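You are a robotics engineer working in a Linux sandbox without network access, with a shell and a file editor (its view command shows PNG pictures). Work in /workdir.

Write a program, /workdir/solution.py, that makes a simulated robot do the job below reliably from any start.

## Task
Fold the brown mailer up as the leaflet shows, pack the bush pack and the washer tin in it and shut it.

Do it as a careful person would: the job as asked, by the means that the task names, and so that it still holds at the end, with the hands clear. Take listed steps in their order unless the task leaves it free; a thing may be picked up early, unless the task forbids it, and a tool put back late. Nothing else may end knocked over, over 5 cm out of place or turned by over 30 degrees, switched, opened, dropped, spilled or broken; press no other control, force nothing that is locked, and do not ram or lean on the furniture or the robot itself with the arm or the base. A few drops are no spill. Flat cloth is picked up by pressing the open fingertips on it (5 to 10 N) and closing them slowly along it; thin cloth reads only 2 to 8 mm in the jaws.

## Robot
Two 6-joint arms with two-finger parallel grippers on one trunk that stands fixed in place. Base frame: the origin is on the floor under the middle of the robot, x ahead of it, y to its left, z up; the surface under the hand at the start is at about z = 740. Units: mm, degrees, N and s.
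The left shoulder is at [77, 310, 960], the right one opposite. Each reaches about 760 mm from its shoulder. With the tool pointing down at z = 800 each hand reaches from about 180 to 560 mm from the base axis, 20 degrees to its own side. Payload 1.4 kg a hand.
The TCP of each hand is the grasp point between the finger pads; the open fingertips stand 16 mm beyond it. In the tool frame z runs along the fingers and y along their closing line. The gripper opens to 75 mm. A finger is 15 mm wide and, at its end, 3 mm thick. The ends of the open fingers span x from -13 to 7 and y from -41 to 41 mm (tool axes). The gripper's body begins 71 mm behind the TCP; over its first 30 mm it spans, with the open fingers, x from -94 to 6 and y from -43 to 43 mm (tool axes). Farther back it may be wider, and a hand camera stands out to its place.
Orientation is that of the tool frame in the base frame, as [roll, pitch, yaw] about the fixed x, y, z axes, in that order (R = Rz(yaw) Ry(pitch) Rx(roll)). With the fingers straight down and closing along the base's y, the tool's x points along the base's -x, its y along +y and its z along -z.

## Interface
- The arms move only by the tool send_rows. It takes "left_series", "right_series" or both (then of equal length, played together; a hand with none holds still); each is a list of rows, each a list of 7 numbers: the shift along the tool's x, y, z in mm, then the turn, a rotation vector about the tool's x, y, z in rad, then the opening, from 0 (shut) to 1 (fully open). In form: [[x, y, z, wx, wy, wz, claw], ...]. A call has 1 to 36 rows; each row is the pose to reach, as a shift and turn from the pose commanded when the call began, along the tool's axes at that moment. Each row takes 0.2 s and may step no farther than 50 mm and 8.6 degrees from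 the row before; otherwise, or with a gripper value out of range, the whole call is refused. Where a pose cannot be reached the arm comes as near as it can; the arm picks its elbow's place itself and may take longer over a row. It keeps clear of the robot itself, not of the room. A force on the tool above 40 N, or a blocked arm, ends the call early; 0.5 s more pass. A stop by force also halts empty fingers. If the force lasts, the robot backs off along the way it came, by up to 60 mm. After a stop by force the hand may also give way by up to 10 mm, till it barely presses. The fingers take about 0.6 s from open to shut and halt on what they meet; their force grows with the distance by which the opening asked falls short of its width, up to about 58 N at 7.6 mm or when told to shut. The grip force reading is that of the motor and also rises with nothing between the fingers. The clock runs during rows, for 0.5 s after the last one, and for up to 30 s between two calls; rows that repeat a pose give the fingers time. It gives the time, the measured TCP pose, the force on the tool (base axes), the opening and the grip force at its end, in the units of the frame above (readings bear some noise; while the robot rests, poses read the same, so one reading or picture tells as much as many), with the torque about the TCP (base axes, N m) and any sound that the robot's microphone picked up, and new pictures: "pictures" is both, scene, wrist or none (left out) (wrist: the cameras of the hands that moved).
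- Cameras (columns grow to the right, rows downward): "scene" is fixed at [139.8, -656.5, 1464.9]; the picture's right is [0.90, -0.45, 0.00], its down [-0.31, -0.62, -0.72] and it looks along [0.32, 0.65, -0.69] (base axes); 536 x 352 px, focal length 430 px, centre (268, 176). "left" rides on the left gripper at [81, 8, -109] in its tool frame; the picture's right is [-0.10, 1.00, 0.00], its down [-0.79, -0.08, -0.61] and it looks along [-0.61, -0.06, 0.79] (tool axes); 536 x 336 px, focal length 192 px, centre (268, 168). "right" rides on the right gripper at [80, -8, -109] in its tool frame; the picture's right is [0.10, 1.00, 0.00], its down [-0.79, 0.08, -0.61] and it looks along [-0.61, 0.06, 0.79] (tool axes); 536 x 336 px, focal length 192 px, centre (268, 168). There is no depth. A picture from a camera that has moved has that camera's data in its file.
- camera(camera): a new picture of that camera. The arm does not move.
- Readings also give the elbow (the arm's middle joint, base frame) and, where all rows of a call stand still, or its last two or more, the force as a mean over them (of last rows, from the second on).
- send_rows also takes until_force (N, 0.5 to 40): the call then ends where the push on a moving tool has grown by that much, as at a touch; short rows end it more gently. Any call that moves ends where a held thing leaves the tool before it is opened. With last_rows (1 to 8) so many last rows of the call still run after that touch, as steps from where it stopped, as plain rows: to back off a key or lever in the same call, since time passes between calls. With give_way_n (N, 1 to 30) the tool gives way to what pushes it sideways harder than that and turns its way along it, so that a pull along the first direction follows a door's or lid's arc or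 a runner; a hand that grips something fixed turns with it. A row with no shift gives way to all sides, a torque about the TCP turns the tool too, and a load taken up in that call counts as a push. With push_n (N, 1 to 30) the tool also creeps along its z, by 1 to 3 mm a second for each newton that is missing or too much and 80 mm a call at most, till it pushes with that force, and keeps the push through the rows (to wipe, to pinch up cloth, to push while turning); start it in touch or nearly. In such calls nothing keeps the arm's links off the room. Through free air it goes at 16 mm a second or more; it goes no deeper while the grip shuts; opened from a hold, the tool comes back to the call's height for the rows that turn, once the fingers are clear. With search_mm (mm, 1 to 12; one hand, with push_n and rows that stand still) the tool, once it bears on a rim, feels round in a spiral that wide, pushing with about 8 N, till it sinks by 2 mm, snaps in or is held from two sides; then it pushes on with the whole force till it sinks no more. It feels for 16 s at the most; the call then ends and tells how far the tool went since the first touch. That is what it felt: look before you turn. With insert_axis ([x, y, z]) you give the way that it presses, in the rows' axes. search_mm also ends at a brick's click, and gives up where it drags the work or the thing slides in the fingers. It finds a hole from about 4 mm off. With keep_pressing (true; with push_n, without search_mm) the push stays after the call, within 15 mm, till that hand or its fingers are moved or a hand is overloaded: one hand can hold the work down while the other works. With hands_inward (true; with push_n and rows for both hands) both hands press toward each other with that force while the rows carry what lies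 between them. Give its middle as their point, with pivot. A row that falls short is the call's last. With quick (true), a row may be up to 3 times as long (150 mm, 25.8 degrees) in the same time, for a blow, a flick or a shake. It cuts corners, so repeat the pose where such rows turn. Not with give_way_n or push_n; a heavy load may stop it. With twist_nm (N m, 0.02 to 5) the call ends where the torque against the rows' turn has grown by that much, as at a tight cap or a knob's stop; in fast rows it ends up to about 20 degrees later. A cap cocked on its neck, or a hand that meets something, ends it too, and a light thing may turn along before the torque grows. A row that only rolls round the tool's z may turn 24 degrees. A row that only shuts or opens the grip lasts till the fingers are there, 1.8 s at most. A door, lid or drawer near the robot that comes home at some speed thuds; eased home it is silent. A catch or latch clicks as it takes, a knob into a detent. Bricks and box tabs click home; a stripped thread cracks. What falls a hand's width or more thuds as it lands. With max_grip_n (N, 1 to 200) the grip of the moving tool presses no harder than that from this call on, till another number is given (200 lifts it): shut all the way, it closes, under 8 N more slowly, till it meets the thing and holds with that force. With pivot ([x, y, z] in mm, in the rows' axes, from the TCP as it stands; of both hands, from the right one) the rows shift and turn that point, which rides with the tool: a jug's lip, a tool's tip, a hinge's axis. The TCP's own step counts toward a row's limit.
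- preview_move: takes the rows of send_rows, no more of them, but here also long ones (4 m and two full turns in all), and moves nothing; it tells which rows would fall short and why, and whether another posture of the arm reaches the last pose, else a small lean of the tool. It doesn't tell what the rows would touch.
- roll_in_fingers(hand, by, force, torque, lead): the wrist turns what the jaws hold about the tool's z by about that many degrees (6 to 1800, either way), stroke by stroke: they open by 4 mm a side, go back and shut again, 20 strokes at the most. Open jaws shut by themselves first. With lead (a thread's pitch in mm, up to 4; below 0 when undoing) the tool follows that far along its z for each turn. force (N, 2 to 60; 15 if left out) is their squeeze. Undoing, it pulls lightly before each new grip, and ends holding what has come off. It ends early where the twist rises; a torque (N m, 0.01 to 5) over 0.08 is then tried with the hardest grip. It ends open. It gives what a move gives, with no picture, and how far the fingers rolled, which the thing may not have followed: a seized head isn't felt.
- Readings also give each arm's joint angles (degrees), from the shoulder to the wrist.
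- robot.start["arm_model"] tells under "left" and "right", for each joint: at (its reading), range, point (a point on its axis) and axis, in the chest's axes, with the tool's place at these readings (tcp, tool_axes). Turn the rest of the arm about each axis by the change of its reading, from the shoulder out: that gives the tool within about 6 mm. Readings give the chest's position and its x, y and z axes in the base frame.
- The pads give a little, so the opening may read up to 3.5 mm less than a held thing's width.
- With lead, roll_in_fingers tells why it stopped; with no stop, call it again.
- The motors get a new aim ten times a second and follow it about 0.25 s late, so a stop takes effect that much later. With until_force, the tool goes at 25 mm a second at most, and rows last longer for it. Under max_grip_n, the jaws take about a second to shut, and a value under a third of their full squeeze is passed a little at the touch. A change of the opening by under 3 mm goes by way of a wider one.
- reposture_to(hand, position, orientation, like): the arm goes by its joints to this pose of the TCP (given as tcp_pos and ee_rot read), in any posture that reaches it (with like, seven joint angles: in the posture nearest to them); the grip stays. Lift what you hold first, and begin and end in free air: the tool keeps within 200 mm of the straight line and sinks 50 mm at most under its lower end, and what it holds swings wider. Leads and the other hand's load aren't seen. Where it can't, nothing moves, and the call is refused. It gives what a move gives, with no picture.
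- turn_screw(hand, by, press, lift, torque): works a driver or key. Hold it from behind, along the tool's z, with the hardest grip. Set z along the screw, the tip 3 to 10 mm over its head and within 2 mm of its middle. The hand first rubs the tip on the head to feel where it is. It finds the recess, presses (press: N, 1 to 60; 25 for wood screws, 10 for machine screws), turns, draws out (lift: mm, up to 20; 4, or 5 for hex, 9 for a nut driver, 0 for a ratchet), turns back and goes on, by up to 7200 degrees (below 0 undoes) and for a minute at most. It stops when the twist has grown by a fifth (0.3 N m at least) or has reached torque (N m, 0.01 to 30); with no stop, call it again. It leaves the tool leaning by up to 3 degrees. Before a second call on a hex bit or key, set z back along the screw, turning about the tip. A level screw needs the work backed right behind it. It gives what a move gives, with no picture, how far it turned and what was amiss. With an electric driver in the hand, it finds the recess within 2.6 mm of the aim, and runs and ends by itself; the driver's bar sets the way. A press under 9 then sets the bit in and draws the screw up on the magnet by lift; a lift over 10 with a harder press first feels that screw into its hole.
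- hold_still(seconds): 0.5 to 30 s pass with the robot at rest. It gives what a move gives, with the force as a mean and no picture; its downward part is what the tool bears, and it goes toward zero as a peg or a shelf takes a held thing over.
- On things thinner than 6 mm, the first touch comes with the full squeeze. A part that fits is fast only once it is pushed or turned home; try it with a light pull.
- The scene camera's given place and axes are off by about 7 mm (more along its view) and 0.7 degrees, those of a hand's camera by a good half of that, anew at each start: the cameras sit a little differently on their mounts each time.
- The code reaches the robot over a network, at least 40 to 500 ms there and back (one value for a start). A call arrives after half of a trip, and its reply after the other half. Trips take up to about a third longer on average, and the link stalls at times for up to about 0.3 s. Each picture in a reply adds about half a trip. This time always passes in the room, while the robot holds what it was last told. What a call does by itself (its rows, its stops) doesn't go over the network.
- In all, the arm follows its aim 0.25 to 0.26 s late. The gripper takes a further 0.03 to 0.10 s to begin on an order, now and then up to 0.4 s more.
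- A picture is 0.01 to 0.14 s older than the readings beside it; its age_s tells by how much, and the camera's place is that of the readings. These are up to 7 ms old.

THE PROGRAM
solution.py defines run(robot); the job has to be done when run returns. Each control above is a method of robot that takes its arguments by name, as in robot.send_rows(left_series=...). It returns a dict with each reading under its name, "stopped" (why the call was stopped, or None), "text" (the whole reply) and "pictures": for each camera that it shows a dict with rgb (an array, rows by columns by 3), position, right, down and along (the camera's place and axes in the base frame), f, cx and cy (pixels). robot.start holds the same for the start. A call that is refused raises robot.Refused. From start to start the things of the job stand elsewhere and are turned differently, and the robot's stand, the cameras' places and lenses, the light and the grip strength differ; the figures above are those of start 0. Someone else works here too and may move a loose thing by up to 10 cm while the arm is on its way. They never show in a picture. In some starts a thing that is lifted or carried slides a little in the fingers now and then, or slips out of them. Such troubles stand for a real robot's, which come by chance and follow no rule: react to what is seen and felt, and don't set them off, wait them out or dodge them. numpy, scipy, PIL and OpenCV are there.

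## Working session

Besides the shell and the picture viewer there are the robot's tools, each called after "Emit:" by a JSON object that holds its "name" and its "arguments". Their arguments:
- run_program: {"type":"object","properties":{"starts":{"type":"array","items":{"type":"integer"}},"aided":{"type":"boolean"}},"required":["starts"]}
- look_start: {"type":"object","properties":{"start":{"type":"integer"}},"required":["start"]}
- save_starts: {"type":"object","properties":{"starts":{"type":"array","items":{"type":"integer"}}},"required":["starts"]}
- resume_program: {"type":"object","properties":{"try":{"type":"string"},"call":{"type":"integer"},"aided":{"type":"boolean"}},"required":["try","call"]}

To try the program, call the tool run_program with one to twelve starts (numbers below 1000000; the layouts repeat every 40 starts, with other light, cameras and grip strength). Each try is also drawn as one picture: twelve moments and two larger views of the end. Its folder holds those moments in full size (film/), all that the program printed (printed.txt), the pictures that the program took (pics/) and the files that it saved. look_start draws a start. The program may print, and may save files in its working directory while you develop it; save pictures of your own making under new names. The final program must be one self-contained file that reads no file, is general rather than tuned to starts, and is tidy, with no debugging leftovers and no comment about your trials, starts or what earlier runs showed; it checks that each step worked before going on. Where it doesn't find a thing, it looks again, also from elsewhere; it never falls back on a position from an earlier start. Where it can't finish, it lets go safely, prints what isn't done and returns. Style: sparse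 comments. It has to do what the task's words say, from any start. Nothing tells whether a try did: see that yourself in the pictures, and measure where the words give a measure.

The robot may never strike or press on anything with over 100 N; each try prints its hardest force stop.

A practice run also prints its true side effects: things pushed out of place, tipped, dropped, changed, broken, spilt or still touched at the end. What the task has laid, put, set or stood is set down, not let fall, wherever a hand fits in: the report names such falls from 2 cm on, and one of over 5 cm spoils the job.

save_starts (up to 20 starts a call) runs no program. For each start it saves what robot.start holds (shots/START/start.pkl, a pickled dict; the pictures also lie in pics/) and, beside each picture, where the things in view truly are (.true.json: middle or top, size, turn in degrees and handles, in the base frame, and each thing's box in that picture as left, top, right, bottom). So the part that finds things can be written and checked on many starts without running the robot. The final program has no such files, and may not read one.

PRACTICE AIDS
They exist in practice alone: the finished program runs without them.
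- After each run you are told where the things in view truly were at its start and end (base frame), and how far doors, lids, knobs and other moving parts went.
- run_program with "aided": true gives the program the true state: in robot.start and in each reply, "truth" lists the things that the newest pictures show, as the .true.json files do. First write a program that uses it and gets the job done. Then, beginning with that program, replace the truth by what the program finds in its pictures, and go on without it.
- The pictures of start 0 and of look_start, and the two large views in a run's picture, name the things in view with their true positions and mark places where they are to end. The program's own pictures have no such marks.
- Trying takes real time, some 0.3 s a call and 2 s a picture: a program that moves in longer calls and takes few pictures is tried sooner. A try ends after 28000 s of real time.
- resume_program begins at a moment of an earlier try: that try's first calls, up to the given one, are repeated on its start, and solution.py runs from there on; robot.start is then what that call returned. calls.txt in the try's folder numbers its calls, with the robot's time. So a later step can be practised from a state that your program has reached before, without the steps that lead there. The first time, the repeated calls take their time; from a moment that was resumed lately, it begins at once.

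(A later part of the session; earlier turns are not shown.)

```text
truly, parts that move: brown mailer right front ear turns from 90 (shut) to 0 (open) degrees: -0 at the start, -28.6 to 161.9 on the way, 89.5 at the end; brown mailer front wall turns from 90 (shut) to 0 (open) degrees: 0 at the start, 0 to 148.7 on the way, 87.7 at the end; brown mailer right outer wall turns from 90 (shut) to 0 (open) degrees: -0 at the start, -0 to 90.4 on the way, 89.6 at the end; brown mailer right wall top turns from 90 (shut) to 0 (open) degrees: 0 at the start, 0 to 99.1 on the way, 79.7 at the end; brown mailer right inner wall turns from 90 (shut) to 0 (open) degrees: 0 at the start, -0.1 to 114.8 on the way, 99.5 at the end; brown mailer left front ear turns from 90 (shut) to 0 (open) degrees: -0 at the start, -28.6 to 161.4 on the way, 89.5 at the end; brown mailer right back ear turns from 90 (shut) to 0 (open) degrees: 0 at the start, -33.5 to 151.2 on the way, 89.5 at the end; brown mailer left outer wall turns from 90 (shut) to 0 (open) degrees: -0 at the start, -0.3 to 90.4 on the way, 89.6 at the end
The mailer is folded, packed and shut.

start 224: the program ran to its end; ended at 1397 s after 722 calls; force stops 1, the hardest at 40 N; side effects: none; picture: runs/071_start224/film.png
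truly, at the start (base frame, mm): brown mailer middle [522.0, 9.0, 741.0], turned 129.0 degrees; bush pack middle [535.0, 319.0, 750.0], turned 118.0 degrees; brown mailer inside top [519.0, 7.0, 743.0], turned 129.0 degrees; washer tin middle [624.0, -246.0, 749.0], turned 139.0 degrees; sealing sleeve middle [473.0, 560.0, 749.0], turned -90.0 degrees; sealing sleeve middle [473.0, 680.0, 749.0], turned -90.0 degrees; test nipple middle [590.0, 580.0, 766.0], turned -90.0 degrees; nipple holder middle [590.0, 580.0, 750.0], turned -90.0 degrees; brown mailer right inner wall middle [402.0, 159.0, 741.0], turned to 0.0 degrees (shut 90.0, open 0.0); brown mailer left lid wing middle [451.0, -177.0, 741.0], turned to 0.0 degrees (shut 90.0, open 0.0); brown mailer tuck flap middle [324.0, -148.0, 741.0], turned to -0.0 degrees (shut 90.0, open 0.0); slide holder middle [590.0, 665.0, 755.0], turned -90.0 degrees; brown mailer right wall top middle [424.0, 132.0, 741.0], turned to 0.0 degrees (shut 90.0, open 0.0); test nipple middle [638.0, 580.0, 766.0], turned -90.0 degrees
truly, at the end (base frame, mm): brown mailer right wall top middle [360.0, -91.0, 807.0], turned to 79.8 degrees (shut 90.0, open 0.0); brown mailer left wall top middle [365.0, 80.0, 807.0], turned to 79.8 degrees (shut 90.0, open 0.0); brown mailer right outer wall middle [360.0, -94.0, 774.0], turned to 89.7 degrees (shut 90.0, open 0.0); brown mailer right inner wall middle [360.0, -87.0, 776.0], turned to 99.5 degrees (shut 90.0, open 0.0); brown mailer left outer wall middle [365.0, 83.0, 774.0], turned to 89.7 degrees (shut 90.0, open 0.0); brown mailer left inner wall middle [365.0, 76.0, 776.0], turned to 99.5 degrees (shut 90.0, open 0.0); brown mailer lid middle [363.0, -6.0, 804.0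], turned to 91.5 degrees (shut 90.0, open 0.0); brown mailer front wall middle [308.0, -4.0, 774.0], turned to 89.1 degrees (shut 90.0, open 0.0); sealing sleeve middle [473.0, 560.0, 749.0], turned -90.0 degrees; test nipple middle [542.0, 580.0, 766.0], turned -90.0 degrees; sealing sleeve middle [469.0, 620.0, 749.0], turned -90.0 degrees; test nipple middle [590.0, 580.0, 766.0], turned -90.0 degrees; nipple holder middle [590.0, 580.0, 750.0], turned -90.0 degrees
truly, parts that move: brown mailer right inner wall turns from 90 (shut) to 0 (open) degrees: 0 at the start, 0 to 115.2 on the way, 99.5 at the end; brown mailer left lid wing turns from 90 (shut) to 0 (open) degrees: 0 at the start, -0.1 to 159.6 on the way, 94.3 at the end; brown mailer tuck flap turns from 90 (shut) to 0 (open) degrees: -0 at the start, -0 to 121.6 on the way, 88.1 at the end; brown mailer right wall top turns from 90 (shut) to 0 (open) degrees: 0 at the start, -0.1 to 99 on the way, 79.8 at the end; brown mailer lid turns from 90 (shut) to 0 (open) degrees: -0 at the start, -2.1 to 91.6 on the way, 91.5 at the end; brown mailer left back ear turns from 90 (shut) to 0 (open) degrees: 0 at the start, -34.6 to 154.4 on the way, 89.5 at the end; brown mailer right lid wing turns from 90 (shut) to 0 (open) degrees: 0 at the start, 0 to 159.7 on the way, 93.8 at the end; brown mailer back wall turns from 90 (shut) to 0 (open) degrees: -0 at the start, -0.1 to 149.8 on the way, 91 at the end
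While trying to lift the front wall: stopped in row 14 (right hand): the force on the tool passed its limit at 40 N (the readings are from after the stop); the commanded pose is now the measured one
While trying to pack the bush pack: the bush pack is not where it was
The mailer is folded, packed and shut.

start 226: the program ran to its end; ended at 991 s after 559 calls; force stops 0; side effects: none; picture: runs/071_start226/film.png
truly, at the start (base frame, mm): brown mailer middle [451.0, 27.0, 741.0], turned -126.0 degrees; bush pack middle [636.0, 383.0, 750.0], turned -70.0 degrees; brown mailer inside top [454.0, 25.0, 743.0], turned -126.0 degrees; washer tin middle [502.0, -244.0, 749.0], turned 80.0 degrees; sealing sleeve middle [423.0, 560.0, 749.0], turned -90.0 degrees; sealing sleeve middle [419.0, 620.0, 749.0], turned -90.0 degrees; sealing sleeve middle [423.0, 680.0, 749.0], turned -90.0 degrees; blanking slide middle [491.0, 665.0, 799.0], turned -90.0 degrees; test nipple middle [492.0, 580.0, 766.0], turned -90.0 degrees; blanking slide middle [539.0, 665.0, 799.0], turned -90.0 degrees; test nipple middle [540.0, 580.0, 766.0], turned -90.0 degrees; nipple holder middle [540.0, 580.0, 750.0], turned -90.0 degrees; slide holder middle [540.0, 665.0, 755.0], turned -90.0 degrees; blanking slide middle [587.0, 665.0, 799.0], turned -90.0 degrees; test nipple middle [588.0, 580.0, 766.0], turned -90.0 degrees; brown mailer right inner wall middle [339.0, -129.0, 741.0], turned to 0.0 degrees (shut 90.0, open 0.0)
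truly, at the end (base frame, mm): brown mailer right wall top middle [342.0, -81.0, 807.0], turned to 81.7 degrees (shut 90.0, open 0.0); brown mailer left wall top middle [347.0, 89.0, 807.0], turned to 84.4 degrees (shut 90.0, open 0.0); brown mailer right outer wall middle [342.0, -84.0, 774.0], turned to 89.6 degrees (shut 90.0, open 0.0); brown mailer right inner wall middle [342.0, -77.0, 776.0], turned to 97.6 degrees (shut 90.0, open 0.0); brown mailer left outer wall middle [347.0, 93.0, 774.0], turned to 89.6 degrees (shut 90.0, open 0.0); brown mailer left inner wall middle [347.0, 86.0, 775.0], turned to 94.9 degrees (shut 90.0, open 0.0); brown mailer lid middle [345.0, 4.0, 804.0], turned to 91.5 degrees (shut 90.0, open 0.0); sealing sleeve middle [423.0, 560.0, 749.0], turned -90.0 degrees; brown mailer front wall middle [290.0, 6.0, 774.0], turned to 89.1 degrees (shut 90.0, open 0.0); brown mailer tuck flap middle [293.0, 6.0, 773.0], turned to 88.1 degrees (shut 90.0, open 0.0); test nipple middle [492.0, 580.0, 766.0], turned -90.0 degrees; sealing sleeve middle [419.0, 620.0, 749.0], turned -90.0 degrees; test nipple middle [540.0, 580.0, 766.0], turned -90.0 degrees; nipple holder middle [540.0, 580.0, 750.0], turned -90.0 degrees; blanking slide middle [491.0, 665.0, 799.0], turned -90.0 degrees; test nipple middle [588.0, 580.0, 766.0], turned -90.0 degrees
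truly, parts that move: brown mailer right inner wall turns from 90 (shut) to 0 (open) degrees: 0 at the start, -0.1 to 121.1 on the way, 97.6 at the end; brown mailer left front ear turns from 90 (shut) to 0 (open) degrees: -0 at the start, -28.3 to 161.3 on the way, 89.5 at the end; brown mailer front wall turns from 90 (shut) to 0 (open) degrees: 0 at the start, 0 to 148.7 on the way, 89.1 at the end; brown mailer left wall top turns from 90 (shut) to 0 (open) degrees: 0 at the start, -0.7 to 98.2 on the way, 84.4 at the end; brown mailer left inner wall turns from 90 (shut) to 0 (open) degrees: 0 at the start, 0 to 120.8 on the way, 94.9 at the end; brown mailer left outer wall turns from 90 (shut) to 0 (open) degrees: -0 at the start, -0.4 to 90.4 on the way, 89.6 at the end; brown mailer right front ear turns from 90 (shut) to 0 (open) degrees: -0 at the start, -28.3 to 162.4 on the way, 89.5 at the end; brown mailer right wall top turns from 90 (shut) to 0 (open) degrees: 0 at the start, 0 to 98.9 on the way, 81.7 at the end
While trying to pack the bush pack: the bush pack is not where it was
The mailer is folded, packed and shut.

start 229: the program ran to its end; ended at 978 s after 492 calls; force stops 1, the hardest at 40 N; side effects: none; picture: runs/071_start229/film.png
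truly, at the start (base frame, mm): brown mailer middle [469.0, 156.0, 741.0], turned 174.0 degrees; bush pack middle [384.0, 404.0, 750.0], turned -17.0 degrees; brown mailer inside top [468.0, 152.0, 743.0], turned 174.0 degrees; washer tin middle [653.0, -224.0, 749.0], turned 97.0 degrees; brown mailer right front ear middle [369.0, 251.0, 741.0], turned to -0.0 degrees (shut 90.0, open 0.0); brown mailer right wall top middle [313.0, 171.0, 741.0], turned to 0.0 degrees (shut 90.0, open 0.0); brown mailer right inner wall middle [278.0, 175.0, 741.0], turned to 0.0 degrees (shut 90.0, open 0.0); brown mailer right outer wall middle [348.0, 168.0, 741.0], turned to -0.0 degrees (shut 90.0, open 0.0); brown mailer front wall middle [477.0, 242.0, 741.0], turned to 0.0 degrees (shut 90.0, open 0.0); brown mailer right back ear middle [352.0, 82.0, 741.0], turned to 0.0 degrees (shut 90.0, open 0.0); brown mailer back wall middle [460.0, 70.0, 741.0], turned to -0.0 degrees (shut 90.0, open 0.0); brown mailer right lid wing middle [351.0, -5.0, 741.0], turned to 0.0 degrees (shut 90.0, open 0.0); brown mailer left front ear middle [585.0, 230.0, 741.0], turned to -0.0 degrees (shut 90.0, open 0.0); brown mailer lid middle [452.0, -15.0, 741.0], turned to -0.0 degrees (shut 90.0, open 0.0); brown mailer left outer wall middle [589.0, 144.0, 741.0], turned to -0.0 degrees (shut 90.0, open 0.0); brown mailer tuck flap middle [444.0, -95.0, 741.0], turned to -0.0 degrees (shut 90.0, open 0.0)
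truly, at the end (base frame, mm): brown mailer right wall top middle [369.0, -92.0, 807.0], turned to 79.9 degrees (shut 90.0, open 0.0); brown mailer left wall top middle [368.0, 78.0, 807.0], turned to 80.0 degrees (shut 90.0, open 0.0); brown mailer right outer wall middle [369.0, -96.0, 774.0], turned to 89.6 degrees (shut 90.0, open 0.0); brown mailer right inner wall middle [369.0, -88.0, 776.0], turned to 99.4 degrees (shut 90.0, open 0.0); brown mailer left outer wall middle [368.0, 81.0, 774.0], turned to 89.6 degrees (shut 90.0, open 0.0); brown mailer left inner wall middle [368.0, 74.0, 776.0], turned to 99.3 degrees (shut 90.0, open 0.0); sealing sleeve middle [373.0, 560.0, 749.0], turned -90.0 degrees; brown mailer lid middle [371.0, -7.0, 804.0], turned to 93.8 degrees (shut 90.0, open 0.0); brown mailer front wall middle [314.0, -7.0, 774.0], turned to 89.1 degrees (shut 90.0, open 0.0); brown mailer tuck flap middle [318.0, -7.0, 773.0], turned to 85.6 degrees (shut 90.0, open 0.0); test nipple middle [442.0, 580.0, 766.0], turned -90.0 degrees; test nipple middle [490.0, 580.0, 766.0], turned -90.0 degrees; nipple holder middle [490.0, 580.0, 750.0], turned -90.0 degrees; test nipple middle [538.0, 580.0, 766.0], turned -90.0 degrees; blanking slide middle [489.0, 665.0, 799.0], turned -90.0 degrees
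truly, parts that move: brown mailer right front ear turns from 90 (shut) to 0 (open) degrees: -0 at the start, -27.8 to 161.9 on the way, 89.5 at the end; brown mailer right wall top turns from 90 (shut) to 0 (open) degrees: 0 at the start, -0.1 to 98.8 on the way, 79.9 at the end; brown mailer right inner wall turns from 90 (shut) to 0 (open) degrees: 0 at the start, 0 to 114.5 on the way, 99.4 at the end; brown mailer right outer wall turns from 90 (shut) to 0 (open) degrees: -0 at the start, -0 to 90.4 on the way, 89.6 at the end; brown mailer front wall turns from 90 (shut) to 0 (open) degrees: 0 at the start, 0 to 148.4 on the way, 89.1 at the end; brown mailer right back ear turns from 90 (shut) to 0 (open) degrees: 0 at the start, -35.9 to 151.7 on the way, 89.5 at the end; brown mailer back wall turns from 90 (shut) to 0 (open) degrees: -0 at the start, -0 to 150.1 on the way, 88.7 at the end; brown mailer right lid wing turns from 90 (shut) to 0 (open) degrees: 0 at the start, -0.1 to 160 on the way, 94.2 at the end
While trying to lift the back wall: stopped in row 1 (right hand): the force on the tool passed its limit at 40 N (the readings are from after the stop); the commanded pose is now the measured one
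The mailer is folded, packed and shut.

start 231: the program ran to its end; ended at 912 s after 447 calls; force stops 0; side effects: none; picture: runs/071_start231/film.png
truly, at the start (base frame, mm): brown mailer middle [396.0, 80.0, 741.0], turned 139.0 degrees; bush pack middle [411.0, 294.0, 750.0], turned 4.0 degrees; brown mailer inside top [393.0, 77.0, 743.0], turned 139.0 degrees; washer tin middle [391.0, -323.0, 749.0], turned -137.0 degrees; brown mailer right front ear middle [370.0, 216.0, 741.0], turned to -0.0 degrees (shut 90.0, open 0.0); brown mailer right wall top middle [278.0, 183.0, 741.0], turned to 0.0 degrees (shut 90.0, open 0.0); brown mailer right outer wall middle [305.0, 160.0, 741.0], turned to -0.0 degrees (shut 90.0, open 0.0); brown mailer right inner wall middle [252.0, 207.0, 741.0], turned to 0.0 degrees (shut 90.0, open 0.0); brown mailer front wall middle [453.0, 145.0, 741.0], turned to 0.0 degrees (shut 90.0, open 0.0); brown mailer right back ear middle [258.0, 88.0, 741.0], turned to 0.0 degrees (shut 90.0, open 0.0); brown mailer tuck flap middle [229.0, -110.0, 741.0], turned to -0.0 degrees (shut 90.0, open 0.0); brown mailer lid middle [283.0, -49.0, 741.0], turned to -0.0 degrees (shut 90.0, open 0.0); brown mailer left lid wing middle [359.0, -116.0, 741.0], turned to 0.0 degrees (shut 90.0, open 0.0); brown mailer right lid wing middle [207.0, 18.0, 741.0], turned to 0.0 degrees (shut 90.0, open 0.0); brown mailer back wall middle [339.0, 15.0, 741.0], turned to -0.0 degrees (shut 90.0, open 0.0); brown mailer left back ear middle [421.0, -56.0, 741.0], turned to 0.0 degrees (shut 90.0, open 0.0)
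truly, at the end (base frame, mm): brown mailer middle [395.0, -5.0, 741.0], turned -82.0 degrees; bush pack middle [505.0, 304.0, 750.0], turned -25.0 degrees; brown mailer inside top [399.0, -4.0, 743.0], turned -82.0 degrees; washer tin middle [494.0, -298.0, 749.0], turned -137.0 degrees; brown mailer left lid wing middle [445.0, 104.0, 858.0], turned to 0.0 degrees (shut 90.0, open 0.0); brown mailer left inner wall middle [368.0, 185.0, 741.0], turned to 0.3 degrees (shut 90.0, open 0.0); brown mailer right inner wall middle [421.0, -195.0, 742.0], turned to -0.2 degrees (shut 90.0, open 0.0); brown mailer right front ear middle [338.0, -123.0, 767.0], turned to 0.7 degrees (shut 90.0, open 0.0); brown mailer left wall top middle [373.0, 151.0, 742.0], turned to -0.4 degrees (shut 90.0, open 0.0); brown mailer right lid wing middle [473.0, -96.0, 858.0], turned to 0.2 degrees (shut 90.0, open 0.0); brown mailer right wall top middle [416.0, -160.0, 742.0], turned to -0.4 degrees (shut 90.0, open 0.0); brown mailer left front ear middle [329.0, 76.0, 780.0], turned to 80.0 degrees (shut 90.0, open 0.0); brown mailer left back ear middle [445.0, 110.0, 772.0], turned to -21.1 degrees (shut 90.0, open 0.0); brown mailer left outer wall middle [378.0, 115.0, 742.0], turned to 0.0 degrees (shut 90.0, open 0.0); sealing sleeve middle [323.0, 510.0, 749.0], turned -90.0 degrees; brown mailer right outer wall middle [411.0, -125.0, 742.0], turned to 0.3 degrees (shut 90.0, open 0.0)
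truly, parts that move: brown mailer right front ear turns from 90 (shut) to 0 (open) degrees: -0 at the start, -0 to 0.9 on the way, 0.7 at the end; brown mailer right wall top turns from 90 (shut) to 0 (open) degrees: 0 at the start, -0.4 to 0.2 on the way, -0.4 at the end; brown mailer right outer wall turns from 90 (shut) to 0 (open) degrees: -0 at the start, -0 to 0.8 on the way, 0.3 at the end; brown mailer right inner wall turns from 90 (shut) to 0 (open) degrees: 0 at the start, -0.4 to 0.1 on the way, -0.2 at the end; brown mailer front wall turns from 90 (shut) to 0 (open) degrees: 0 at the start, 0 to 92.7 on the way, 53.7 at the end; brown mailer right back ear turns from 90 (shut) to 0 (open) degrees: 0 at the start, -41.8 to 1.4 on the way, -21.1 at the end; brown mailer tuck flap turns from 90 (shut) to 0 (open) degrees: -0 at the start, -0 to 0.7 on the way, 0.5 at the end; brown mailer lid turns from 90 (shut) to 0 (open) degrees: -0 at the start, -1.4 to 8.1 on the way, 0.9 at the end
While trying to bring the blank in front of the robot: stopped in row 8 (left hand): the arm was blocked (hand on something outside); the commanded pose is now the measured one
Stopped (could not stand the front wall up). Not done: raise the walls, turn the ears in, lock the side walls, pack the items, fold the flaps, shut the lid.

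start 233: the program ran to its end; ended at 982 s after 490 calls; force stops 0; side effects: none; picture: runs/071_start233/film.png
truly, at the start (base frame, mm): brown mailer middle [446.0, -77.0, 741.0], turned -61.0 degrees; bush pack middle [541.0, 206.0, 750.0], turned -167.0 degrees; brown mailer inside top [450.0, -75.0, 743.0], turned -61.0 degrees; washer tin middle [679.0, -288.0, 749.0], turned 81.0 degrees; sealing sleeve middle [469.0, 470.0, 749.0], turned -90.0 degrees; sealing sleeve middle [473.0, 530.0, 749.0], turned -90.0 degrees; blanking slide middle [541.0, 515.0, 799.0], turned -90.0 degrees; sealing sleeve middle [473.0, 410.0, 749.0], turned -90.0 degrees; test nipple middle [542.0, 430.0, 766.0], turned -90.0 degrees; blanking slide middle [589.0, 515.0, 799.0], turned -90.0 degrees; test nipple middle [590.0, 430.0, 766.0], turned -90.0 degrees; slide holder middle [590.0, 515.0, 755.0], turned -90.0 degrees; nipple holder middle [590.0, 430.0, 750.0], turned -90.0 degrees; test nipple middle [638.0, 430.0, 766.0], turned -90.0 degrees; clamp bar middle [430.0, 760.0, 746.0], turned -90.0 degrees; brown mailer right front ear middle [423.0, -213.0, 741.0], turned to -0.0 degrees (shut 90.0, open 0.0)
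truly, at the end (base frame, mm): brown mailer left wall top middle [366.0, 76.0, 807.0], turned to 79.9 degrees (shut 90.0, open 0.0); brown mailer right wall top middle [359.0, -94.0, 807.0], turned to 79.6 degrees (shut 90.0, open 0.0); sealing sleeve middle [473.0, 410.0, 749.0], turned -90.0 degrees; brown mailer left outer wall middle [366.0, 80.0, 774.0], turned to 89.7 degrees (shut 90.0, open 0.0); brown mailer right outer wall middle [359.0, -97.0, 774.0], turned to 89.7 degrees (shut 90.0, open 0.0); brown mailer left inner wall middle [366.0, 73.0, 776.0], turned to 99.4 degrees (shut 90.0, open 0.0); brown mailer right inner wall middle [360.0, -90.0, 776.0], turned to 99.6 degrees (shut 90.0, open 0.0); sealing sleeve middle [469.0, 470.0, 749.0], turned -90.0 degrees; test nipple middle [542.0, 430.0, 766.0], turned -90.0 degrees; blanking slide middle [541.0, 515.0, 799.0], turned -90.0 degrees; sealing sleeve middle [473.0, 530.0, 749.0], turned -90.0 degrees; brown mailer lid middle [363.0, -9.0, 804.0], turned to 91.9 degrees (shut 90.0, open 0.0); test nipple middle [590.0, 430.0, 766.0], turned -90.0 degrees; nipple holder middle [590.0, 430.0, 750.0], turned -90.0 degrees; brown mailer front wall middle [308.0, -7.0, 774.0], turned to 89.1 degrees (shut 90.0, open 0.0); brown mailer tuck flap middle [312.0, -7.0, 773.0], turned to 87.6 degrees (shut 90.0, open 0.0)
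truly, parts that move: brown mailer right front ear turns from 90 (shut) to 0 (open) degrees: -0 at the start, -21.1 to 161.3 on the way, 89.5 at the end; brown mailer left inner wall turns from 90 (shut) to 0 (open) degrees: 0 at the start, 0 to 109.2 on the way, 99.4 at the end; brown mailer left wall top turns from 90 (shut) to 0 (open) degrees: 0 at the start, -0.6 to 97.9 on the way, 79.9 at the end; brown mailer left outer wall turns from 90 (shut) to 0 (open) degrees: -0 at the start, -0.3 to 90.4 on the way, 89.7 at the end; brown mailer left back ear turns from 90 (shut) to 0 (open) degrees: 0 at the start, -25.6 to 156.8 on the way, 89.5 at the end; brown mailer front wall turns from 90 (shut) to 0 (open) degrees: 0 at the start, -0.1 to 145.7 on the way, 89.1 at the end; brown mailer right wall top turns from 90 (shut) to 0 (open) degrees: 0 at the start, -0.1 to 98.4 on the way, 79.6 at the end; brown mailer right outer wall turns from 90 (shut) to 0 (open) degrees: -0 at the start, -0 to 90.4 on the way, 89.7 at the end
The mailer is folded, packed and shut.

start 239: the program ran to its end; ended at 957 s after 508 calls; force stops 0; side effects: none; picture: runs/071_start239/film.png
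truly, at the start (base frame, mm): brown mailer middle [432.0, 117.0, 741.0], turned -8.0 degrees; bush pack middle [599.0, 381.0, 750.0], turned -66.0 degrees; brown mailer inside top [433.0, 121.0, 743.0], turned -8.0 degrees; washer tin middle [310.0, -242.0, 749.0], turned -154.0 degrees; brown mailer left front ear middle [313.0, 47.0, 741.0], turned to -0.0 degrees (shut 90.0, open 0.0); brown mailer front wall middle [421.0, 32.0, 741.0], turned to 0.0 degrees (shut 90.0, open 0.0); brown mailer left outer wall middle [312.0, 133.0, 741.0], turned to -0.0 degrees (shut 90.0, open 0.0); sealing sleeve middle [373.0, 510.0, 749.0], turned -90.0 degrees; brown mailer left wall top middle [276.0, 138.0, 741.0], turned to -0.0 degrees (shut 90.0, open 0.0); sealing sleeve middle [369.0, 570.0, 749.0], turned -90.0 degrees; brown mailer right front ear middle [529.0, 19.0, 741.0], turned to -0.0 degrees (shut 90.0, open 0.0); brown mailer left inner wall middle [242.0, 143.0, 741.0], turned to -0.0 degrees (shut 90.0, open 0.0); blanking slide middle [441.0, 615.0, 799.0], turned -90.0 degrees; sealing sleeve middle [373.0, 630.0, 749.0], turned -90.0 degrees; test nipple middle [442.0, 530.0, 766.0], turned -90.0 degrees; blanking slide middle [489.0, 615.0, 799.0], turned -90.0 degrees
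truly, at the end (base frame, mm): brown mailer left wall top middle [370.0, 82.0, 807.0], turned to 79.5 degrees (shut 90.0, open 0.0); brown mailer right wall top middle [355.0, -87.0, 807.0], turned to 74.0 degrees (shut 90.0, open 0.0); brown mailer left outer wall middle [371.0, 86.0, 774.0], turned to 89.7 degrees (shut 90.0, open 0.0); brown mailer right outer wall middle [354.0, -90.0, 774.0], turned to 89.8 degrees (shut 90.0, open 0.0); brown mailer left inner wall middle [370.0, 79.0, 776.0], turned to 99.7 degrees (shut 90.0, open 0.0); brown mailer right inner wall middle [355.0, -84.0, 776.0], turned to 105.1 degrees (shut 90.0, open 0.0); sealing sleeve middle [373.0, 510.0, 749.0], turned -90.0 degrees; test nipple middle [442.0, 530.0, 766.0], turned -90.0 degrees; brown mailer lid middle [363.0, -2.0, 804.0], turned to 91.3 degrees (shut 90.0, open 0.0); test nipple middle [490.0, 530.0, 766.0], turned -90.0 degrees; sealing sleeve middle [369.0, 570.0, 749.0], turned -90.0 degrees; nipple holder middle [490.0, 530.0, 750.0], turned -90.0 degrees; brown mailer front wall middle [308.0, 3.0, 774.0], turned to 89.1 degrees (shut 90.0, open 0.0); test nipple middle [538.0, 530.0, 766.0], turned -90.0 degrees; blanking slide middle [441.0, 615.0, 799.0], turned -90.0 degrees; blanking slide middle [489.0, 615.0, 799.0], turned -90.0 degrees
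truly, parts that move: brown mailer left front ear turns from 90 (shut) to 0 (open) degrees: -0 at the start, -18.9 to 161.3 on the way, 89.5 at the end; brown mailer front wall turns from 90 (shut) to 0 (open) degrees: 0 at the start, 0 to 144.9 on the way, 89.1 at the end; brown mailer left outer wall turns from 90 (shut) to 0 (open) degrees: -0 at the start, -0.4 to 90.4 on the way, 89.7 at the end; brown mailer left wall top turns from 90 (shut) to 0 (open) degrees: -0 at the start, -0.6 to 98.1 on the way, 79.5 at the end; brown mailer right front ear turns from 90 (shut) to 0 (open) degrees: -0 at the start, -18.9 to 162.2 on the way, 89.5 at the end; brown mailer left inner wall turns from 90 (shut) to 0 (open) degrees: -0 at the start, -0.1 to 118.1 on the way, 99.7 at the end; brown mailer left lid wing turns from 90 (shut) to 0 (open) degrees: 0 at the start, 0 to 158.2 on the way, 93.7 at the end; brown mailer left back ear turns from 90 (shut) to 0 (open) degrees: 0 at the start, -29.1 to 157.3 on the way, 89.5 at the end
The mailer is folded, packed and shut.
```

View /workdir/runs/071_start231/film.png

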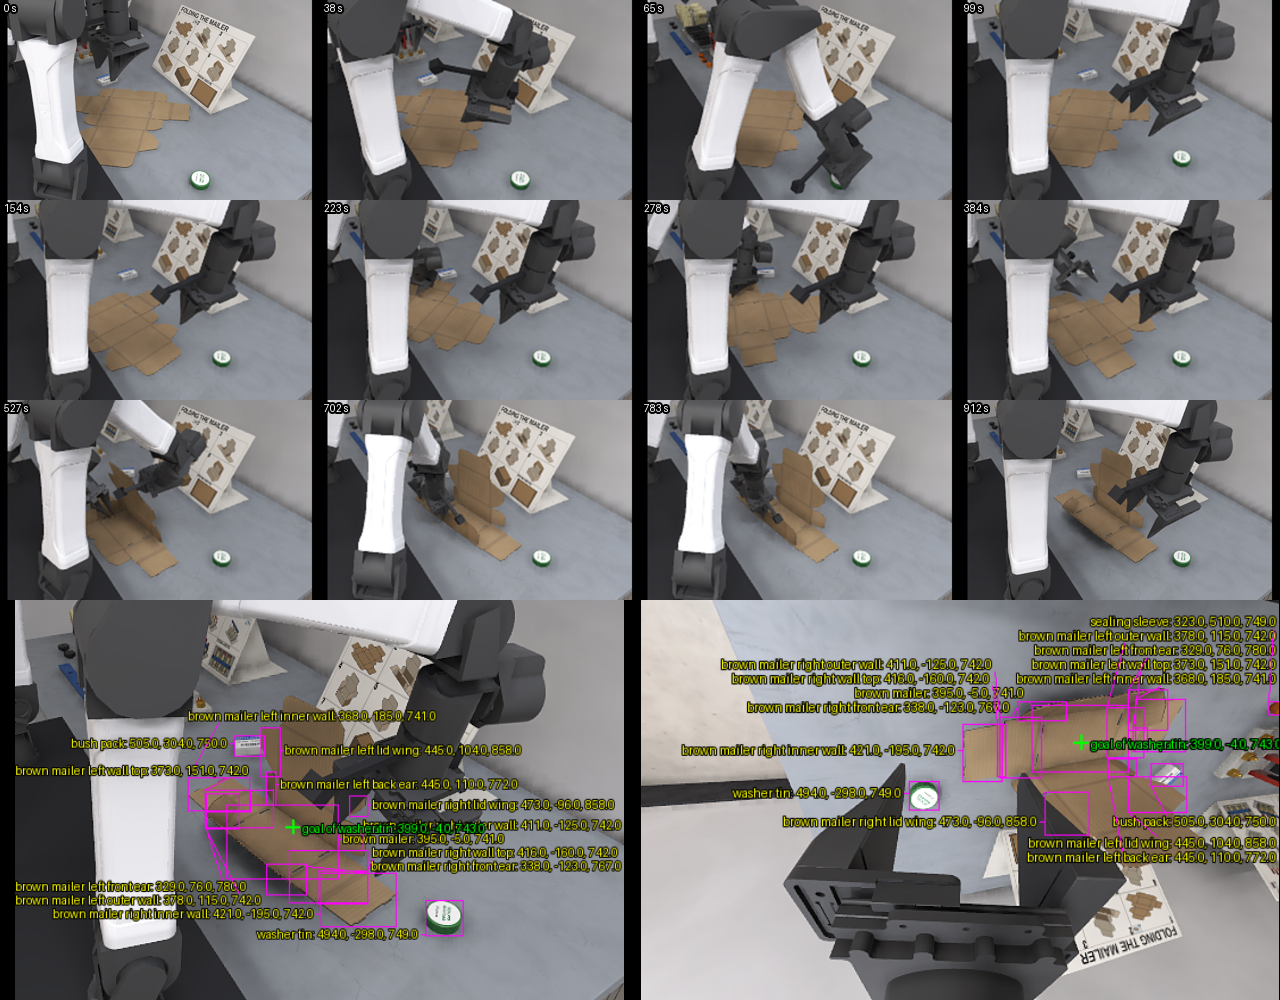

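```bash
cd /workdir && cp -r src src_v4 && cat src/dev.py mk.py all.sh && sed -n 150,156p runs/071_start231/calls.txt | cut -c1-200; grep -n -i "block\|stop" runs/071_start231/calls.txt | cut -c1-200
```

```text
# ---------------- development harness ----------------
from scipy.optimize import least_squares
import pickle, base64, traceback
np.set_printoptions(precision=1, suppress=True, linewidth=200)
LOCAL={'outer wall':((121,0),(88.2,0)),'wall top':((156.8,0),(153.3,0)),'inner wall':((192.1,0),(160.1,0)),'front ear':((108.8,-85.1),(84.8,-87.3)),
 'back ear':((108.8,85.1),(84.8,87.3)),'lid wing':((100.8,171.6),(76.7,170))}
LOCAL={**{sd+k:[(s*x,y) for x,y in v] for sd,s in (('right ',1),('left ',-1)) for k,v in LOCAL.items()},
 'front wall':((0,-86.2),(0,-54)),'back wall':((0,86.6),(0,54)),'lid':((0,171.4),(0,118.8)),'tuck flap':((0,252.6),(0,223.5))}
def short(n): return {'base':'Ba','front wall':'F','back wall':'B','lid':'Lid','tuck flap':'Tk'}.get(n) or n[0]+{'outer wall':'O','wall top':'T','inner wall':'I','front ear':'fe','back ear':'be','lid wing':'W'}[n.split(' ',1)[1]]
def truth_state(truth,angles):
    T={t['name'][13:]:t for t in truth if t['name'].startswith('brown mailer')}
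    angles=dict(angles,**{n:t['now'] for n,t in T.items() if 'now' in t})
    if '' not in T: return None,angles
    m=T['']; F=panel_frames(np.eye(4),dict.fromkeys(PANELS,0)|angles); A=[(0,0,1.4)]; B=[m['centre']]
    for n,t in T.items():
        k=n
        while k in PANELS and k in T: k=PANELS[k][0]
        if k in ('base',None): A+=[apply(F[n],(*p,1.4)) for p in LOCAL[n]]; B+=[t['centre'],t['pivot']]
    A,B=np.array(A),np.array(B)
    P=lambda x:frame(expm(np.radians([x[4],x[5],0]))@rot(Z,x[3]),x[:3])
    flat=m['tilt']==0
    o=least_squares(lambda x:np.r_[(apply(P(x),A)-B).ravel(),x[3]-m['yaw'],x[4:]*(3 if flat else .1),np.hypot(*x[4:])-m['tilt'],(x[2]-740)*flat*3],np.r_[m['centre'],m['yaw'],.01,.01])
    return P(o.x),angles
def brief(pose,angles):
    return ('(%.1f %.1f %.1f y%.1f t%.0f) '%(*(pose[:3,3]-(0,0,740)),np.degrees(np.arctan2(pose[1,0],pose[0,0])),np.degrees(np.arccos(min(1,pose[2,2])))) if pose is not None else '')+' '.join('%s%.0f'%(short(n),angles[n]) for n in PANELS if abs(angles.get(n,0))>=1.5)
OUT=open('out.txt','w')
def note(*a): OUT.write(' '.join(str(x) for x in a)+'\n'); OUT.flush()
class Rec:
    def __init__(s,robot,n=0):
        s.r=robot; s.start=robot.start; s.Refused=robot.Refused; s.n=n-1; s.log=[]; s.truth=[]; s.snaps={}; s.keep(robot.start,'start',{})
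    def keep(s,r,name,k):
        s.n+=1
        if name!='camera': s.truth=[]
        s.truth=s.truth+list(r.get('truth') or [])*bool(r.get('pictures'))
        s.log.append(dict(r,n=s.n,call=name,args=k,pictures={c:{a:b for a,b in p.items() if a!='rgb'} for c,p in (r.get('pictures') or {}).items()}))
        x=[l for l in r['text'].split('\n') if l and not l.startswith(('left_','right_','chest','time','taken','stops so far')) and 'joints allow' not in l]
        if x: note('  !',s.n,' | '.join(x)[:130])
        return r
    def __getattr__(s,name):
        f=getattr(s.r,name)
        return lambda **k:s.keep(f(**k),name,k)
    def save(s): pickle.dump(s.log,open('log.pkl','wb')); pickle.dump(s.snaps,open('snaps.pkl','wb'))
# python3 mk.py [run:call] step step ...   (+step: log the truth after each move)
import sys,pickle,base64,subprocess
from lg import rundir
a=sys.argv[1:]; snap=b''
if a[0][0].isdigit():
    r,c=a.pop(0).split(':'); R=rundir(r); S=pickle.load(open(R+'snaps.pkl','rb')); c=int(c); print(R)
    d=pickle.loads(S[max(n for n in S if n<=c)])
    if c not in S: d['me']['state']=[l['look']['after'] for l in pickle.load(open(R+'log.pkl','rb')) if 'look' in l and l['n']<=c][-1]
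    snap=pickle.dumps(dict(d,n=c))
src=''.join(open(f'src/{m}.py').read() for m in 'kin card arms vision items push watch move fold dev aided'.split())+f'\nSNAP={base64.b64encode(snap)!r}\nSTEPS={a!r}\n'
open('solution.py','w').write(src); exec(compile(src,'solution.py','exec'),{})
python3 mk.py 'get_ready()' 'raise_walls()' 'turn_ears_in()' 'lock_sides()' 'pack()' 'prepare_lid()' 'shut_lid()'
150 267.0 s camera
151 267.7 s camera
152 269.7 s send_rows
153 276.9 s send_rows
154 278.4 s send_rows
155 280.4 s send_rows
156 281.9 s reposture_to
```

```bash
cd /workdir && cat src/aided.py src/push.py s.sh o.sh && python3 mk.py 'get_ready()' 'raise_walls()'
```

```text
def ints(a): return str(np.round(a).astype(int).tolist()).replace(' ','')
class Dev(Job):
    peeking=False; known={}; told={}
    def truth(s):
        r=s.arms.robot; pose,s.known=truth_state(r.truth,s.known)
        an={n:a for n,a in s.known.items() if abs(a-s.told.get(n,0))>2}; s.told.update(an)
        return pose,{n:a if abs(a)>1.5 else 1.5 for n,a in an.items()}
    def report(s,tag):
        pose,an=s.truth()
        d=ints(np.r_[(inv(pose)@s.pose)[:2,3],wrap(s.state[2]-np.degrees(np.arctan2(pose[1,0],pose[0,0])))]) if pose is not None else ints(s.state[:3])
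        if getattr(s,'lastn',0)==s.arms.robot.n: return
        s.lastn=s.arms.robot.n
        note(s.arms.robot.n,tag,brief(pose,an),'| err',d,*['%s=%.0f'%(short(n),s.angle(n)) for n in FOLDS if abs(s.angle(n)-s.known.get(n,0))>4])
    def look(s,*hands,**k):
        before=s.state.copy()
        try: super().look(*hands,**k)
        finally: s.report('look %.2f'%SHARE[-1]); s.arms.robot.log[-1].setdefault('first',dict(before=before,k=k)); s.arms.robot.log[-1]['look']=dict(before=before,after=s.state.copy(),k=k,hands=[h.name for h in hands],cal={h.name:(h.trim,h.mount,h.table_tint) for h in s.hands},known=dict(s.known))
    def calibrate(s,*a): super().calibrate(*a); s.report('calib %.2f'%SHARE[-1])
    def locate(s,name,*hands):
        p=super().locate(name,*hands); t=[t for t in s.arms.robot.truth if t['name']==name]
        note(s.arms.robot.n,name,p is not None and ints(p),t and ints([*t[0]['centre'],t[0]['yaw'],t[0]['tilt']])); return p
    def views(s,*hands):
        s.arms.play(); return super().views(*hands)
    def achieve(s,what,*a):
        if 'bring' not in what and 'push the' not in what and 'move the' not in what: note('--',what)
        return super().achieve(what,*a)
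    def inspect(s,*f):
        r=s.arms.robot; o=super().inspect(*f); r.snaps[r.n]=pickle.dumps(dict(s.snap(),n=r.n)); return o
    def play(s,**k):
        busy=[h for h in s.hands if h.rows]
        if not(s.peeking and busy) or all(h.at==REST for h in busy): return super().play(**k)
        super().play(pictures='both',**k); pose,an=s.truth()
        note(' ',s.arms.robot.n,brief(pose,an),*['| %s e%s F%s op%.0f'%(h.name[0],ints(s.arms.tip(h)-[h.at[k] for k in 'xyz']),ints(h.anchor[:3,:3].T@s.arms.reply[h.name+'_wrist_force']*(h.s,1,1)),s.arms.opening(h)) for h in busy])
    def snap(s): return dict(me={k:(__import__('types').SimpleNamespace(**vars(v)) if k=='table' else v) for k,v in vars(s).items() if k not in ('arms','left','right','hands','pairs','seen','holder','loads')},hands=[dict(vars(h)) for h in s.hands])
    def load(s,d):
        vars(s).update(d['me']); s.state=np.r_[s.state[:3],0,s.state[6:]] if len(s.state)==22 else s.state
        for h,v in zip(s.hands,d['hands']): vars(h).update(v); h.at=REST|h.at; h.reached=h.anchor,h.at
SHARE=[0]
def spy(f):
    def g(*a,**k): r=f(*a,**k); SHARE.append(r[-1]); return r
    return g
fit_mailer=spy(fit_mailer); track=spy(track)
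def print(*a): note('PRINT',*a)
def run(robot):
    snap=pickle.loads(base64.b64decode(SNAP)) if SNAP else None
    r=Rec(robot,snap['n'] if snap else 0); j=Dev(r)
    try:
        if snap: j.load(snap)
        for step in STEPS:
            j.peeking=step[0]=='+'; note('==',step,'@',r.n,'t',round(j.arms.reply['time_s'])); eval('j.'+step.lstrip('+'),dict(globals(),j=j,L=j.left,R=j.right))
            j.play(); j.arms.wait(.5); r.snaps[r.n]=pickle.dumps(dict(j.snap(),n=r.n))
        note('== end @',r.n,'t',round(j.arms.reply['time_s']))
    except (Setback,Unfinished) as e: note('FAILED',repr(e))
    except Exception: note(traceback.format_exc())
    finally: r.save()


# Where a fingertip may push the right half of the flat blank: x, y and the way in.
PUSH_POINTS = ((0, -109, 90), (30, -118, 90), (60, -118, 90), (90, -117, 90), (134, -78, 180), (134, -55, 135),
               (165, -51, 90), (198, -49, 90), (224, -26, 180), (223, 0, 180), (224, 26, 180), (198, 49, 270),
               (165, 51, 270), (134, 55, 225), (134, 78, 180), (118, 147, 145), (108, 206, 251), (77, 217, 215),
               (72, 245, 180), (0, 282, 270), (34, 282, 270))
GYRATION, RUN_UP = 133.0, 22.0


def blank_strokes(points, centroid):
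    """Each push's fingertip place and way, and the blank's turn and shift along it, as complex numbers."""
    half = [(x + 1j * y, np.exp(1j * np.radians(deg + skew))) for x, y, deg in points for skew in (-11, 0, 11)]
    point, way = np.transpose(half + [(-p.conjugate(), -w.conjugate()) for p, w in half])[..., None]
    bend = ((point - centroid).conj() * way).imag / GYRATION ** 2 + 1e-7
    pivot = centroid + 1j * way / bend
    turn = np.exp(1j * np.sign(bend) * vec(0, 8, 15, 23, 32, 44, 58, 75, 95, 120, 150, 185, 220) / abs(point - pivot))
    return point - 6 * way, way, turn, pivot * (1 - turn)


class Table:
    """Where there is room on the table."""

    def __init__(self, views, pose, places):
        points = grid(np.arange(200, 850, 4), np.arange(-720, 480, 4))
        slopes = [np.ma.median(np.ma.masked_invalid([np.gradient(view.unrolled(view.light[..., 0], points), axis=axis)
                                                     for view in views]), 0).filled(0) for axis in (0, 1)]
        things = [disc(r) + place[:2] for place in places if place is not None for r in (0, 20, 40, 58)]
        slopes = slopes * (KDTree(np.vstack([footprint(pose)] + things)).query(points[..., :2])[0] > 16)
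        rough = ndimage.uniform_filter(np.hypot(*slopes), 3) > 0.03
        patches = ndimage.label(4 * ndimage.distance_transform_edt(~rough) > 50)[0]
        self.bare = points[patches == 1 + np.bincount(patches.ravel())[1:].argmax()][:, :2]

        def stamp(turn):
            end = np.round(40 * way_of(turn)).astype(int)
            return cv2.line(np.zeros((83, 83)), 41 - end, 41 + end, 1, 2)

        def line(slope, turns):
            return best_match(np.clip(slope, 0, 0.06), points, stamp, turns)

        xs, ys = points[..., 0], points[..., 1]
        _, x, y, turn = line(slopes[0] * (xs > 500) * (abs(ys) < 200), range(-16, 17, 2))
        self.far = x - (y + 60 * np.sign(turn)) * np.tan(np.radians(turn))
        score, x, _, _ = line(abs(slopes[0]) * (xs < self.far - 400) * (abs(ys) < 330), (-2, 0, 2))
        self.near = x if score > 0.015 else self.far - 420
        score, _, y, _ = line(abs(slopes[1]) * (ys < -320) * (xs > self.near), (88, 90, 92))
        self.right = y if score > 0.012 else min(-340, np.vstack([footprint(pose)] + things)[:, 1].min())
        self.bare = self.bare[(self.bare[:, 0] > self.near + 50) & (self.bare[:, 1] > self.right + 50)]
        self.left = np.min(ys[rough & (ys > 320) & (xs > self.near + 30) & (xs < self.far - 90)], initial=480)


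def beyond(value, low, high):
    return np.maximum(0, np.maximum(low - value, value - high))


def plan_push(state, goal_x, table, items):
    """Looks a few pushes ahead; gives the fingertip's path for the first one."""
    rim = rim_of(np.r_[0, 0, 0, state[3:]]) - TABLE * Z
    plan_view = cv2.convexHull((rim[:, :2] - rim[:, 2:] * (0, 0.5)).astype(np.float32))
    corners = cv2.approxPolyDP(plan_view, 3, True)[:, 0] @ (1, 1j)
    middle = 1j * (54.5 + rim[:, 1].mean() - RIM[:, 1].mean())
    points = [point for point in PUSH_POINTS if point[1] < 53 or rim[:, 2].max() < 20]
    tip, way, stroke_turn, stroke_shift = blank_strokes(points, middle)
    tips = np.hstack([tip - RUN_UP * way, (stroke_turn * tip + stroke_shift)[:, 1:]])
    card = np.ones((400, 400), np.uint8)
    for outline in OUTLINES:
        cv2.fillPoly(card, [(outline[:, :2] / 2 + 200).astype(np.int32)], 0)
    from_card = 2 * ndimage.distance_transform_edt(card)

    def overhang(centroid, margin):
        return beyond(centroid.real, table.near + margin, 900) + beyond(centroid.imag, table.right + margin, 900)

    def crowding(turn, shift):
        hull = turn[..., None] * corners + shift[..., None]
        cost = beyond(hull.real, 70, table.far - 6).max(-1) + beyond(hull.imag, -900, table.left - 35).max(-1)
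        cost += overhang(turn * middle + shift, 80)
        for item in items:
            cell = (item - shift) / turn / 2
            cost += beyond(from_card[tuple(np.clip([cell.imag, cell.real], -200, 199).astype(int) + 200)], 42, 900)
        return cost

    def feasible(path):
        fine = beyond(path.real, max(238, table.near + 18), table.far - 40) == 0
        fine &= beyond(path.imag, table.right + 18, table.left - 70) == 0
        for item in items:
            fine &= abs(path - item) > 62
        return np.any([np.logical_and.accumulate(fine & (abs(path - 60 - side * 300j) < 575), -1) for side in (1, -1)], 0)

    turn, shift = np.exp([1j * np.radians(state[2])]), np.array([complex(*state[:2])])
    paths = turn * tips + shift
    spent, first, plans = np.zeros(1), None, []
    for _ in range(5):
        turn, shift = turn[:, None, None], shift[:, None, None]
        fine = feasible(turn * tips + shift)
        # The blank may also follow the finger without turning.
        unturned = turn * (tips - tip) * (tips != tips[:, :1]) + shift
        risk = 5 * overhang(turn * middle + unturned, 40)
        risk += beyond((turn * corners).real.max(-1, keepdims=True) + unturned.real, 0, table.far + 15)
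        turn, shift = turn * stroke_turn, turn * stroke_shift + shift
        cramped = np.maximum.accumulate(crowding(turn, shift) + risk, -1)
        spent = spent[:, None, None] + 5 + 2 * (cramped - cramped[..., :1]) + 1e4 * ~fine + abs(tips - tip) / 50
        cost = spent + abs(shift + turn * middle - goal_x - abs(middle)) + 200 * abs(np.angle(turn * 1j))
        cost[..., 0] = np.inf
        order = np.argsort(cost, None)[:6000]
        cells = np.c_[shift.real.flat[order], shift.imag.flat[order], 200 * np.angle(turn.flat[order])] // 14
        keep = order[np.sort(np.unique(cells, axis=0, return_index=True)[1])[:150]]
        first = keep if first is None else first[keep // tips.size]
        turn, shift, spent = turn.flat[keep], shift.flat[keep], spent.flat[keep]
        plans.append((cost.min(), first[0]))
    cost, (stroke, end) = min(plans)[0], divmod(min(plans)[1], tips.shape[1])
    if cost > 1e4:
        raise Setback('no edge of the blank is within reach')
    return np.c_[paths[stroke].real, paths[stroke].imag][:end + 1]
# sh s.sh [run]: short account of each start
n=${1:-$(ls runs | tail -1 | cut -d_ -f1)}
for d in runs/${n}*/; do echo "#### $d $(grep '^==' ${d}out.txt | sed -E 's/== ([a-z]+)[a-z_]*(\(\))? @ /\1@/; s/ t [0-9]+//' | tr '\n' ' ')"; grep -E 'PRINT|FAILED|Error|  ! ' ${d}out.txt | grep -v -E 'heard: (click[, ]*)+$|left the tool' | cut -c1-150 | awk '!s[$0]++' | head -${2:-7}; done
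# sh o.sh [grep -v pattern] [lines] [run]
n=${3:-$(ls runs | tail -1 | cut -d_ -f1)}
for d in runs/${n}*/; do echo "#### $d"; cut -c1-190 ${d}out.txt | grep -v -E "${1:-^$}" | head -${2:-40}; done
```

Emit:
{"name": "run_program", "arguments": {"starts": [231], "aided": true}}

```text
start 231: the program ran to its end; ended at 777 s after 394 calls; force stops 2, the hardest at 40 N; side effects: none; picture: runs/072_start231/film.png
truly, at the start (base frame, mm): brown mailer middle [396.0, 80.0, 741.0], turned 139.0 degrees; bush pack middle [411.0, 294.0, 750.0], turned 4.0 degrees; brown mailer inside top [393.0, 77.0, 743.0], turned 139.0 degrees; washer tin middle [391.0, -323.0, 749.0], turned -137.0 degrees; brown mailer right front ear middle [370.0, 216.0, 741.0], turned to -0.0 degrees (shut 90.0, open 0.0); brown mailer right wall top middle [278.0, 183.0, 741.0], turned to 0.0 degrees (shut 90.0, open 0.0); brown mailer right outer wall middle [305.0, 160.0, 741.0], turned to -0.0 degrees (shut 90.0, open 0.0); brown mailer right inner wall middle [252.0, 207.0, 741.0], turned to 0.0 degrees (shut 90.0, open 0.0); brown mailer front wall middle [453.0, 145.0, 741.0], turned to 0.0 degrees (shut 90.0, open 0.0); brown mailer right back ear middle [258.0, 88.0, 741.0], turned to 0.0 degrees (shut 90.0, open 0.0); brown mailer tuck flap middle [229.0, -110.0, 741.0], turned to -0.0 degrees (shut 90.0, open 0.0); brown mailer lid middle [283.0, -49.0, 741.0], turned to -0.0 degrees (shut 90.0, open 0.0); brown mailer left lid wing middle [359.0, -116.0, 741.0], turned to 0.0 degrees (shut 90.0, open 0.0); brown mailer right lid wing middle [207.0, 18.0, 741.0], turned to 0.0 degrees (shut 90.0, open 0.0); brown mailer back wall middle [339.0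, 15.0, 741.0], turned to -0.0 degrees (shut 90.0, open 0.0); brown mailer left back ear middle [421.0, -56.0, 741.0], turned to 0.0 degrees (shut 90.0, open 0.0)
truly, at the end (base frame, mm): brown mailer middle [394.0, -2.0, 742.0], turned -86.0 degrees; bush pack middle [502.0, 287.0, 750.0], turned 1.0 degrees; brown mailer inside top [398.0, -2.0, 743.0], turned -86.0 degrees; washer tin middle [494.0, -298.0, 749.0], turned -137.0 degrees; brown mailer left lid wing middle [442.0, 103.0, 859.0], turned to 0.1 degrees (shut 90.0, open 0.0); brown mailer left inner wall middle [380.0, 190.0, 742.0], turned to 0.5 degrees (shut 90.0, open 0.0); brown mailer right lid wing middle [457.0, -99.0, 859.0], turned to 0.2 degrees (shut 90.0, open 0.0); brown mailer right inner wall middle [408.0, -193.0, 742.0], turned to 0.0 degrees (shut 90.0, open 0.0); brown mailer right front ear middle [343.0, -114.0, 772.0], turned to -7.6 degrees (shut 90.0, open 0.0); brown mailer left wall top middle [383.0, 155.0, 742.0], turned to -0.4 degrees (shut 90.0, open 0.0); brown mailer left front ear middle [328.0, 102.0, 772.0], turned to -7.6 degrees (shut 90.0, open 0.0); brown mailer right wall top middle [406.0, -158.0, 742.0], turned to 0.2 degrees (shut 90.0, open 0.0); brown mailer left outer wall middle [386.0, 119.0, 742.0], turned to -0.1 degrees (shut 90.0, open 0.0); brown mailer left back ear middle [448.0, 110.0, 773.0], turned to -16.4 degrees (shut 90.0, open 0.0); sealing sleeve middle [323.0, 510.0, 749.0], turned -90.0 degrees; brown mailer right outer wall middle [403.0, -123.0, 742.0], turned to 0.1 degrees (shut 90.0, open 0.0)
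truly, parts that move: brown mailer right front ear turns from 90 (shut) to 0 (open) degrees: -0 at the start, -19.8 to 0.5 on the way, -7.6 at the end; brown mailer right wall top turns from 90 (shut) to 0 (open) degrees: 0 at the start, -0.1 to 0.2 on the way, 0.2 at the end; brown mailer right outer wall turns from 90 (shut) to 0 (open) degrees: -0 at the start, -0 to 0.8 on the way, 0.1 at the end; brown mailer right inner wall turns from 90 (shut) to 0 (open) degrees: 0 at the start, -0.1 to 0.1 on the way, 0 at the end; brown mailer front wall turns from 90 (shut) to 0 (open) degrees: 0 at the start, 0 to 145.2 on the way, 86.5 at the end; brown mailer right back ear turns from 90 (shut) to 0 (open) degrees: 0 at the start, -33.5 to 1.1 on the way, -16.4 at the end; brown mailer tuck flap turns from 90 (shut) to 0 (open) degrees: -0 at the start, -0 to 0.9 on the way, 0.6 at the end; brown mailer lid turns from 90 (shut) to 0 (open) degrees: -0 at the start, -1.6 to 7.9 on the way, 1.1 at the end
```

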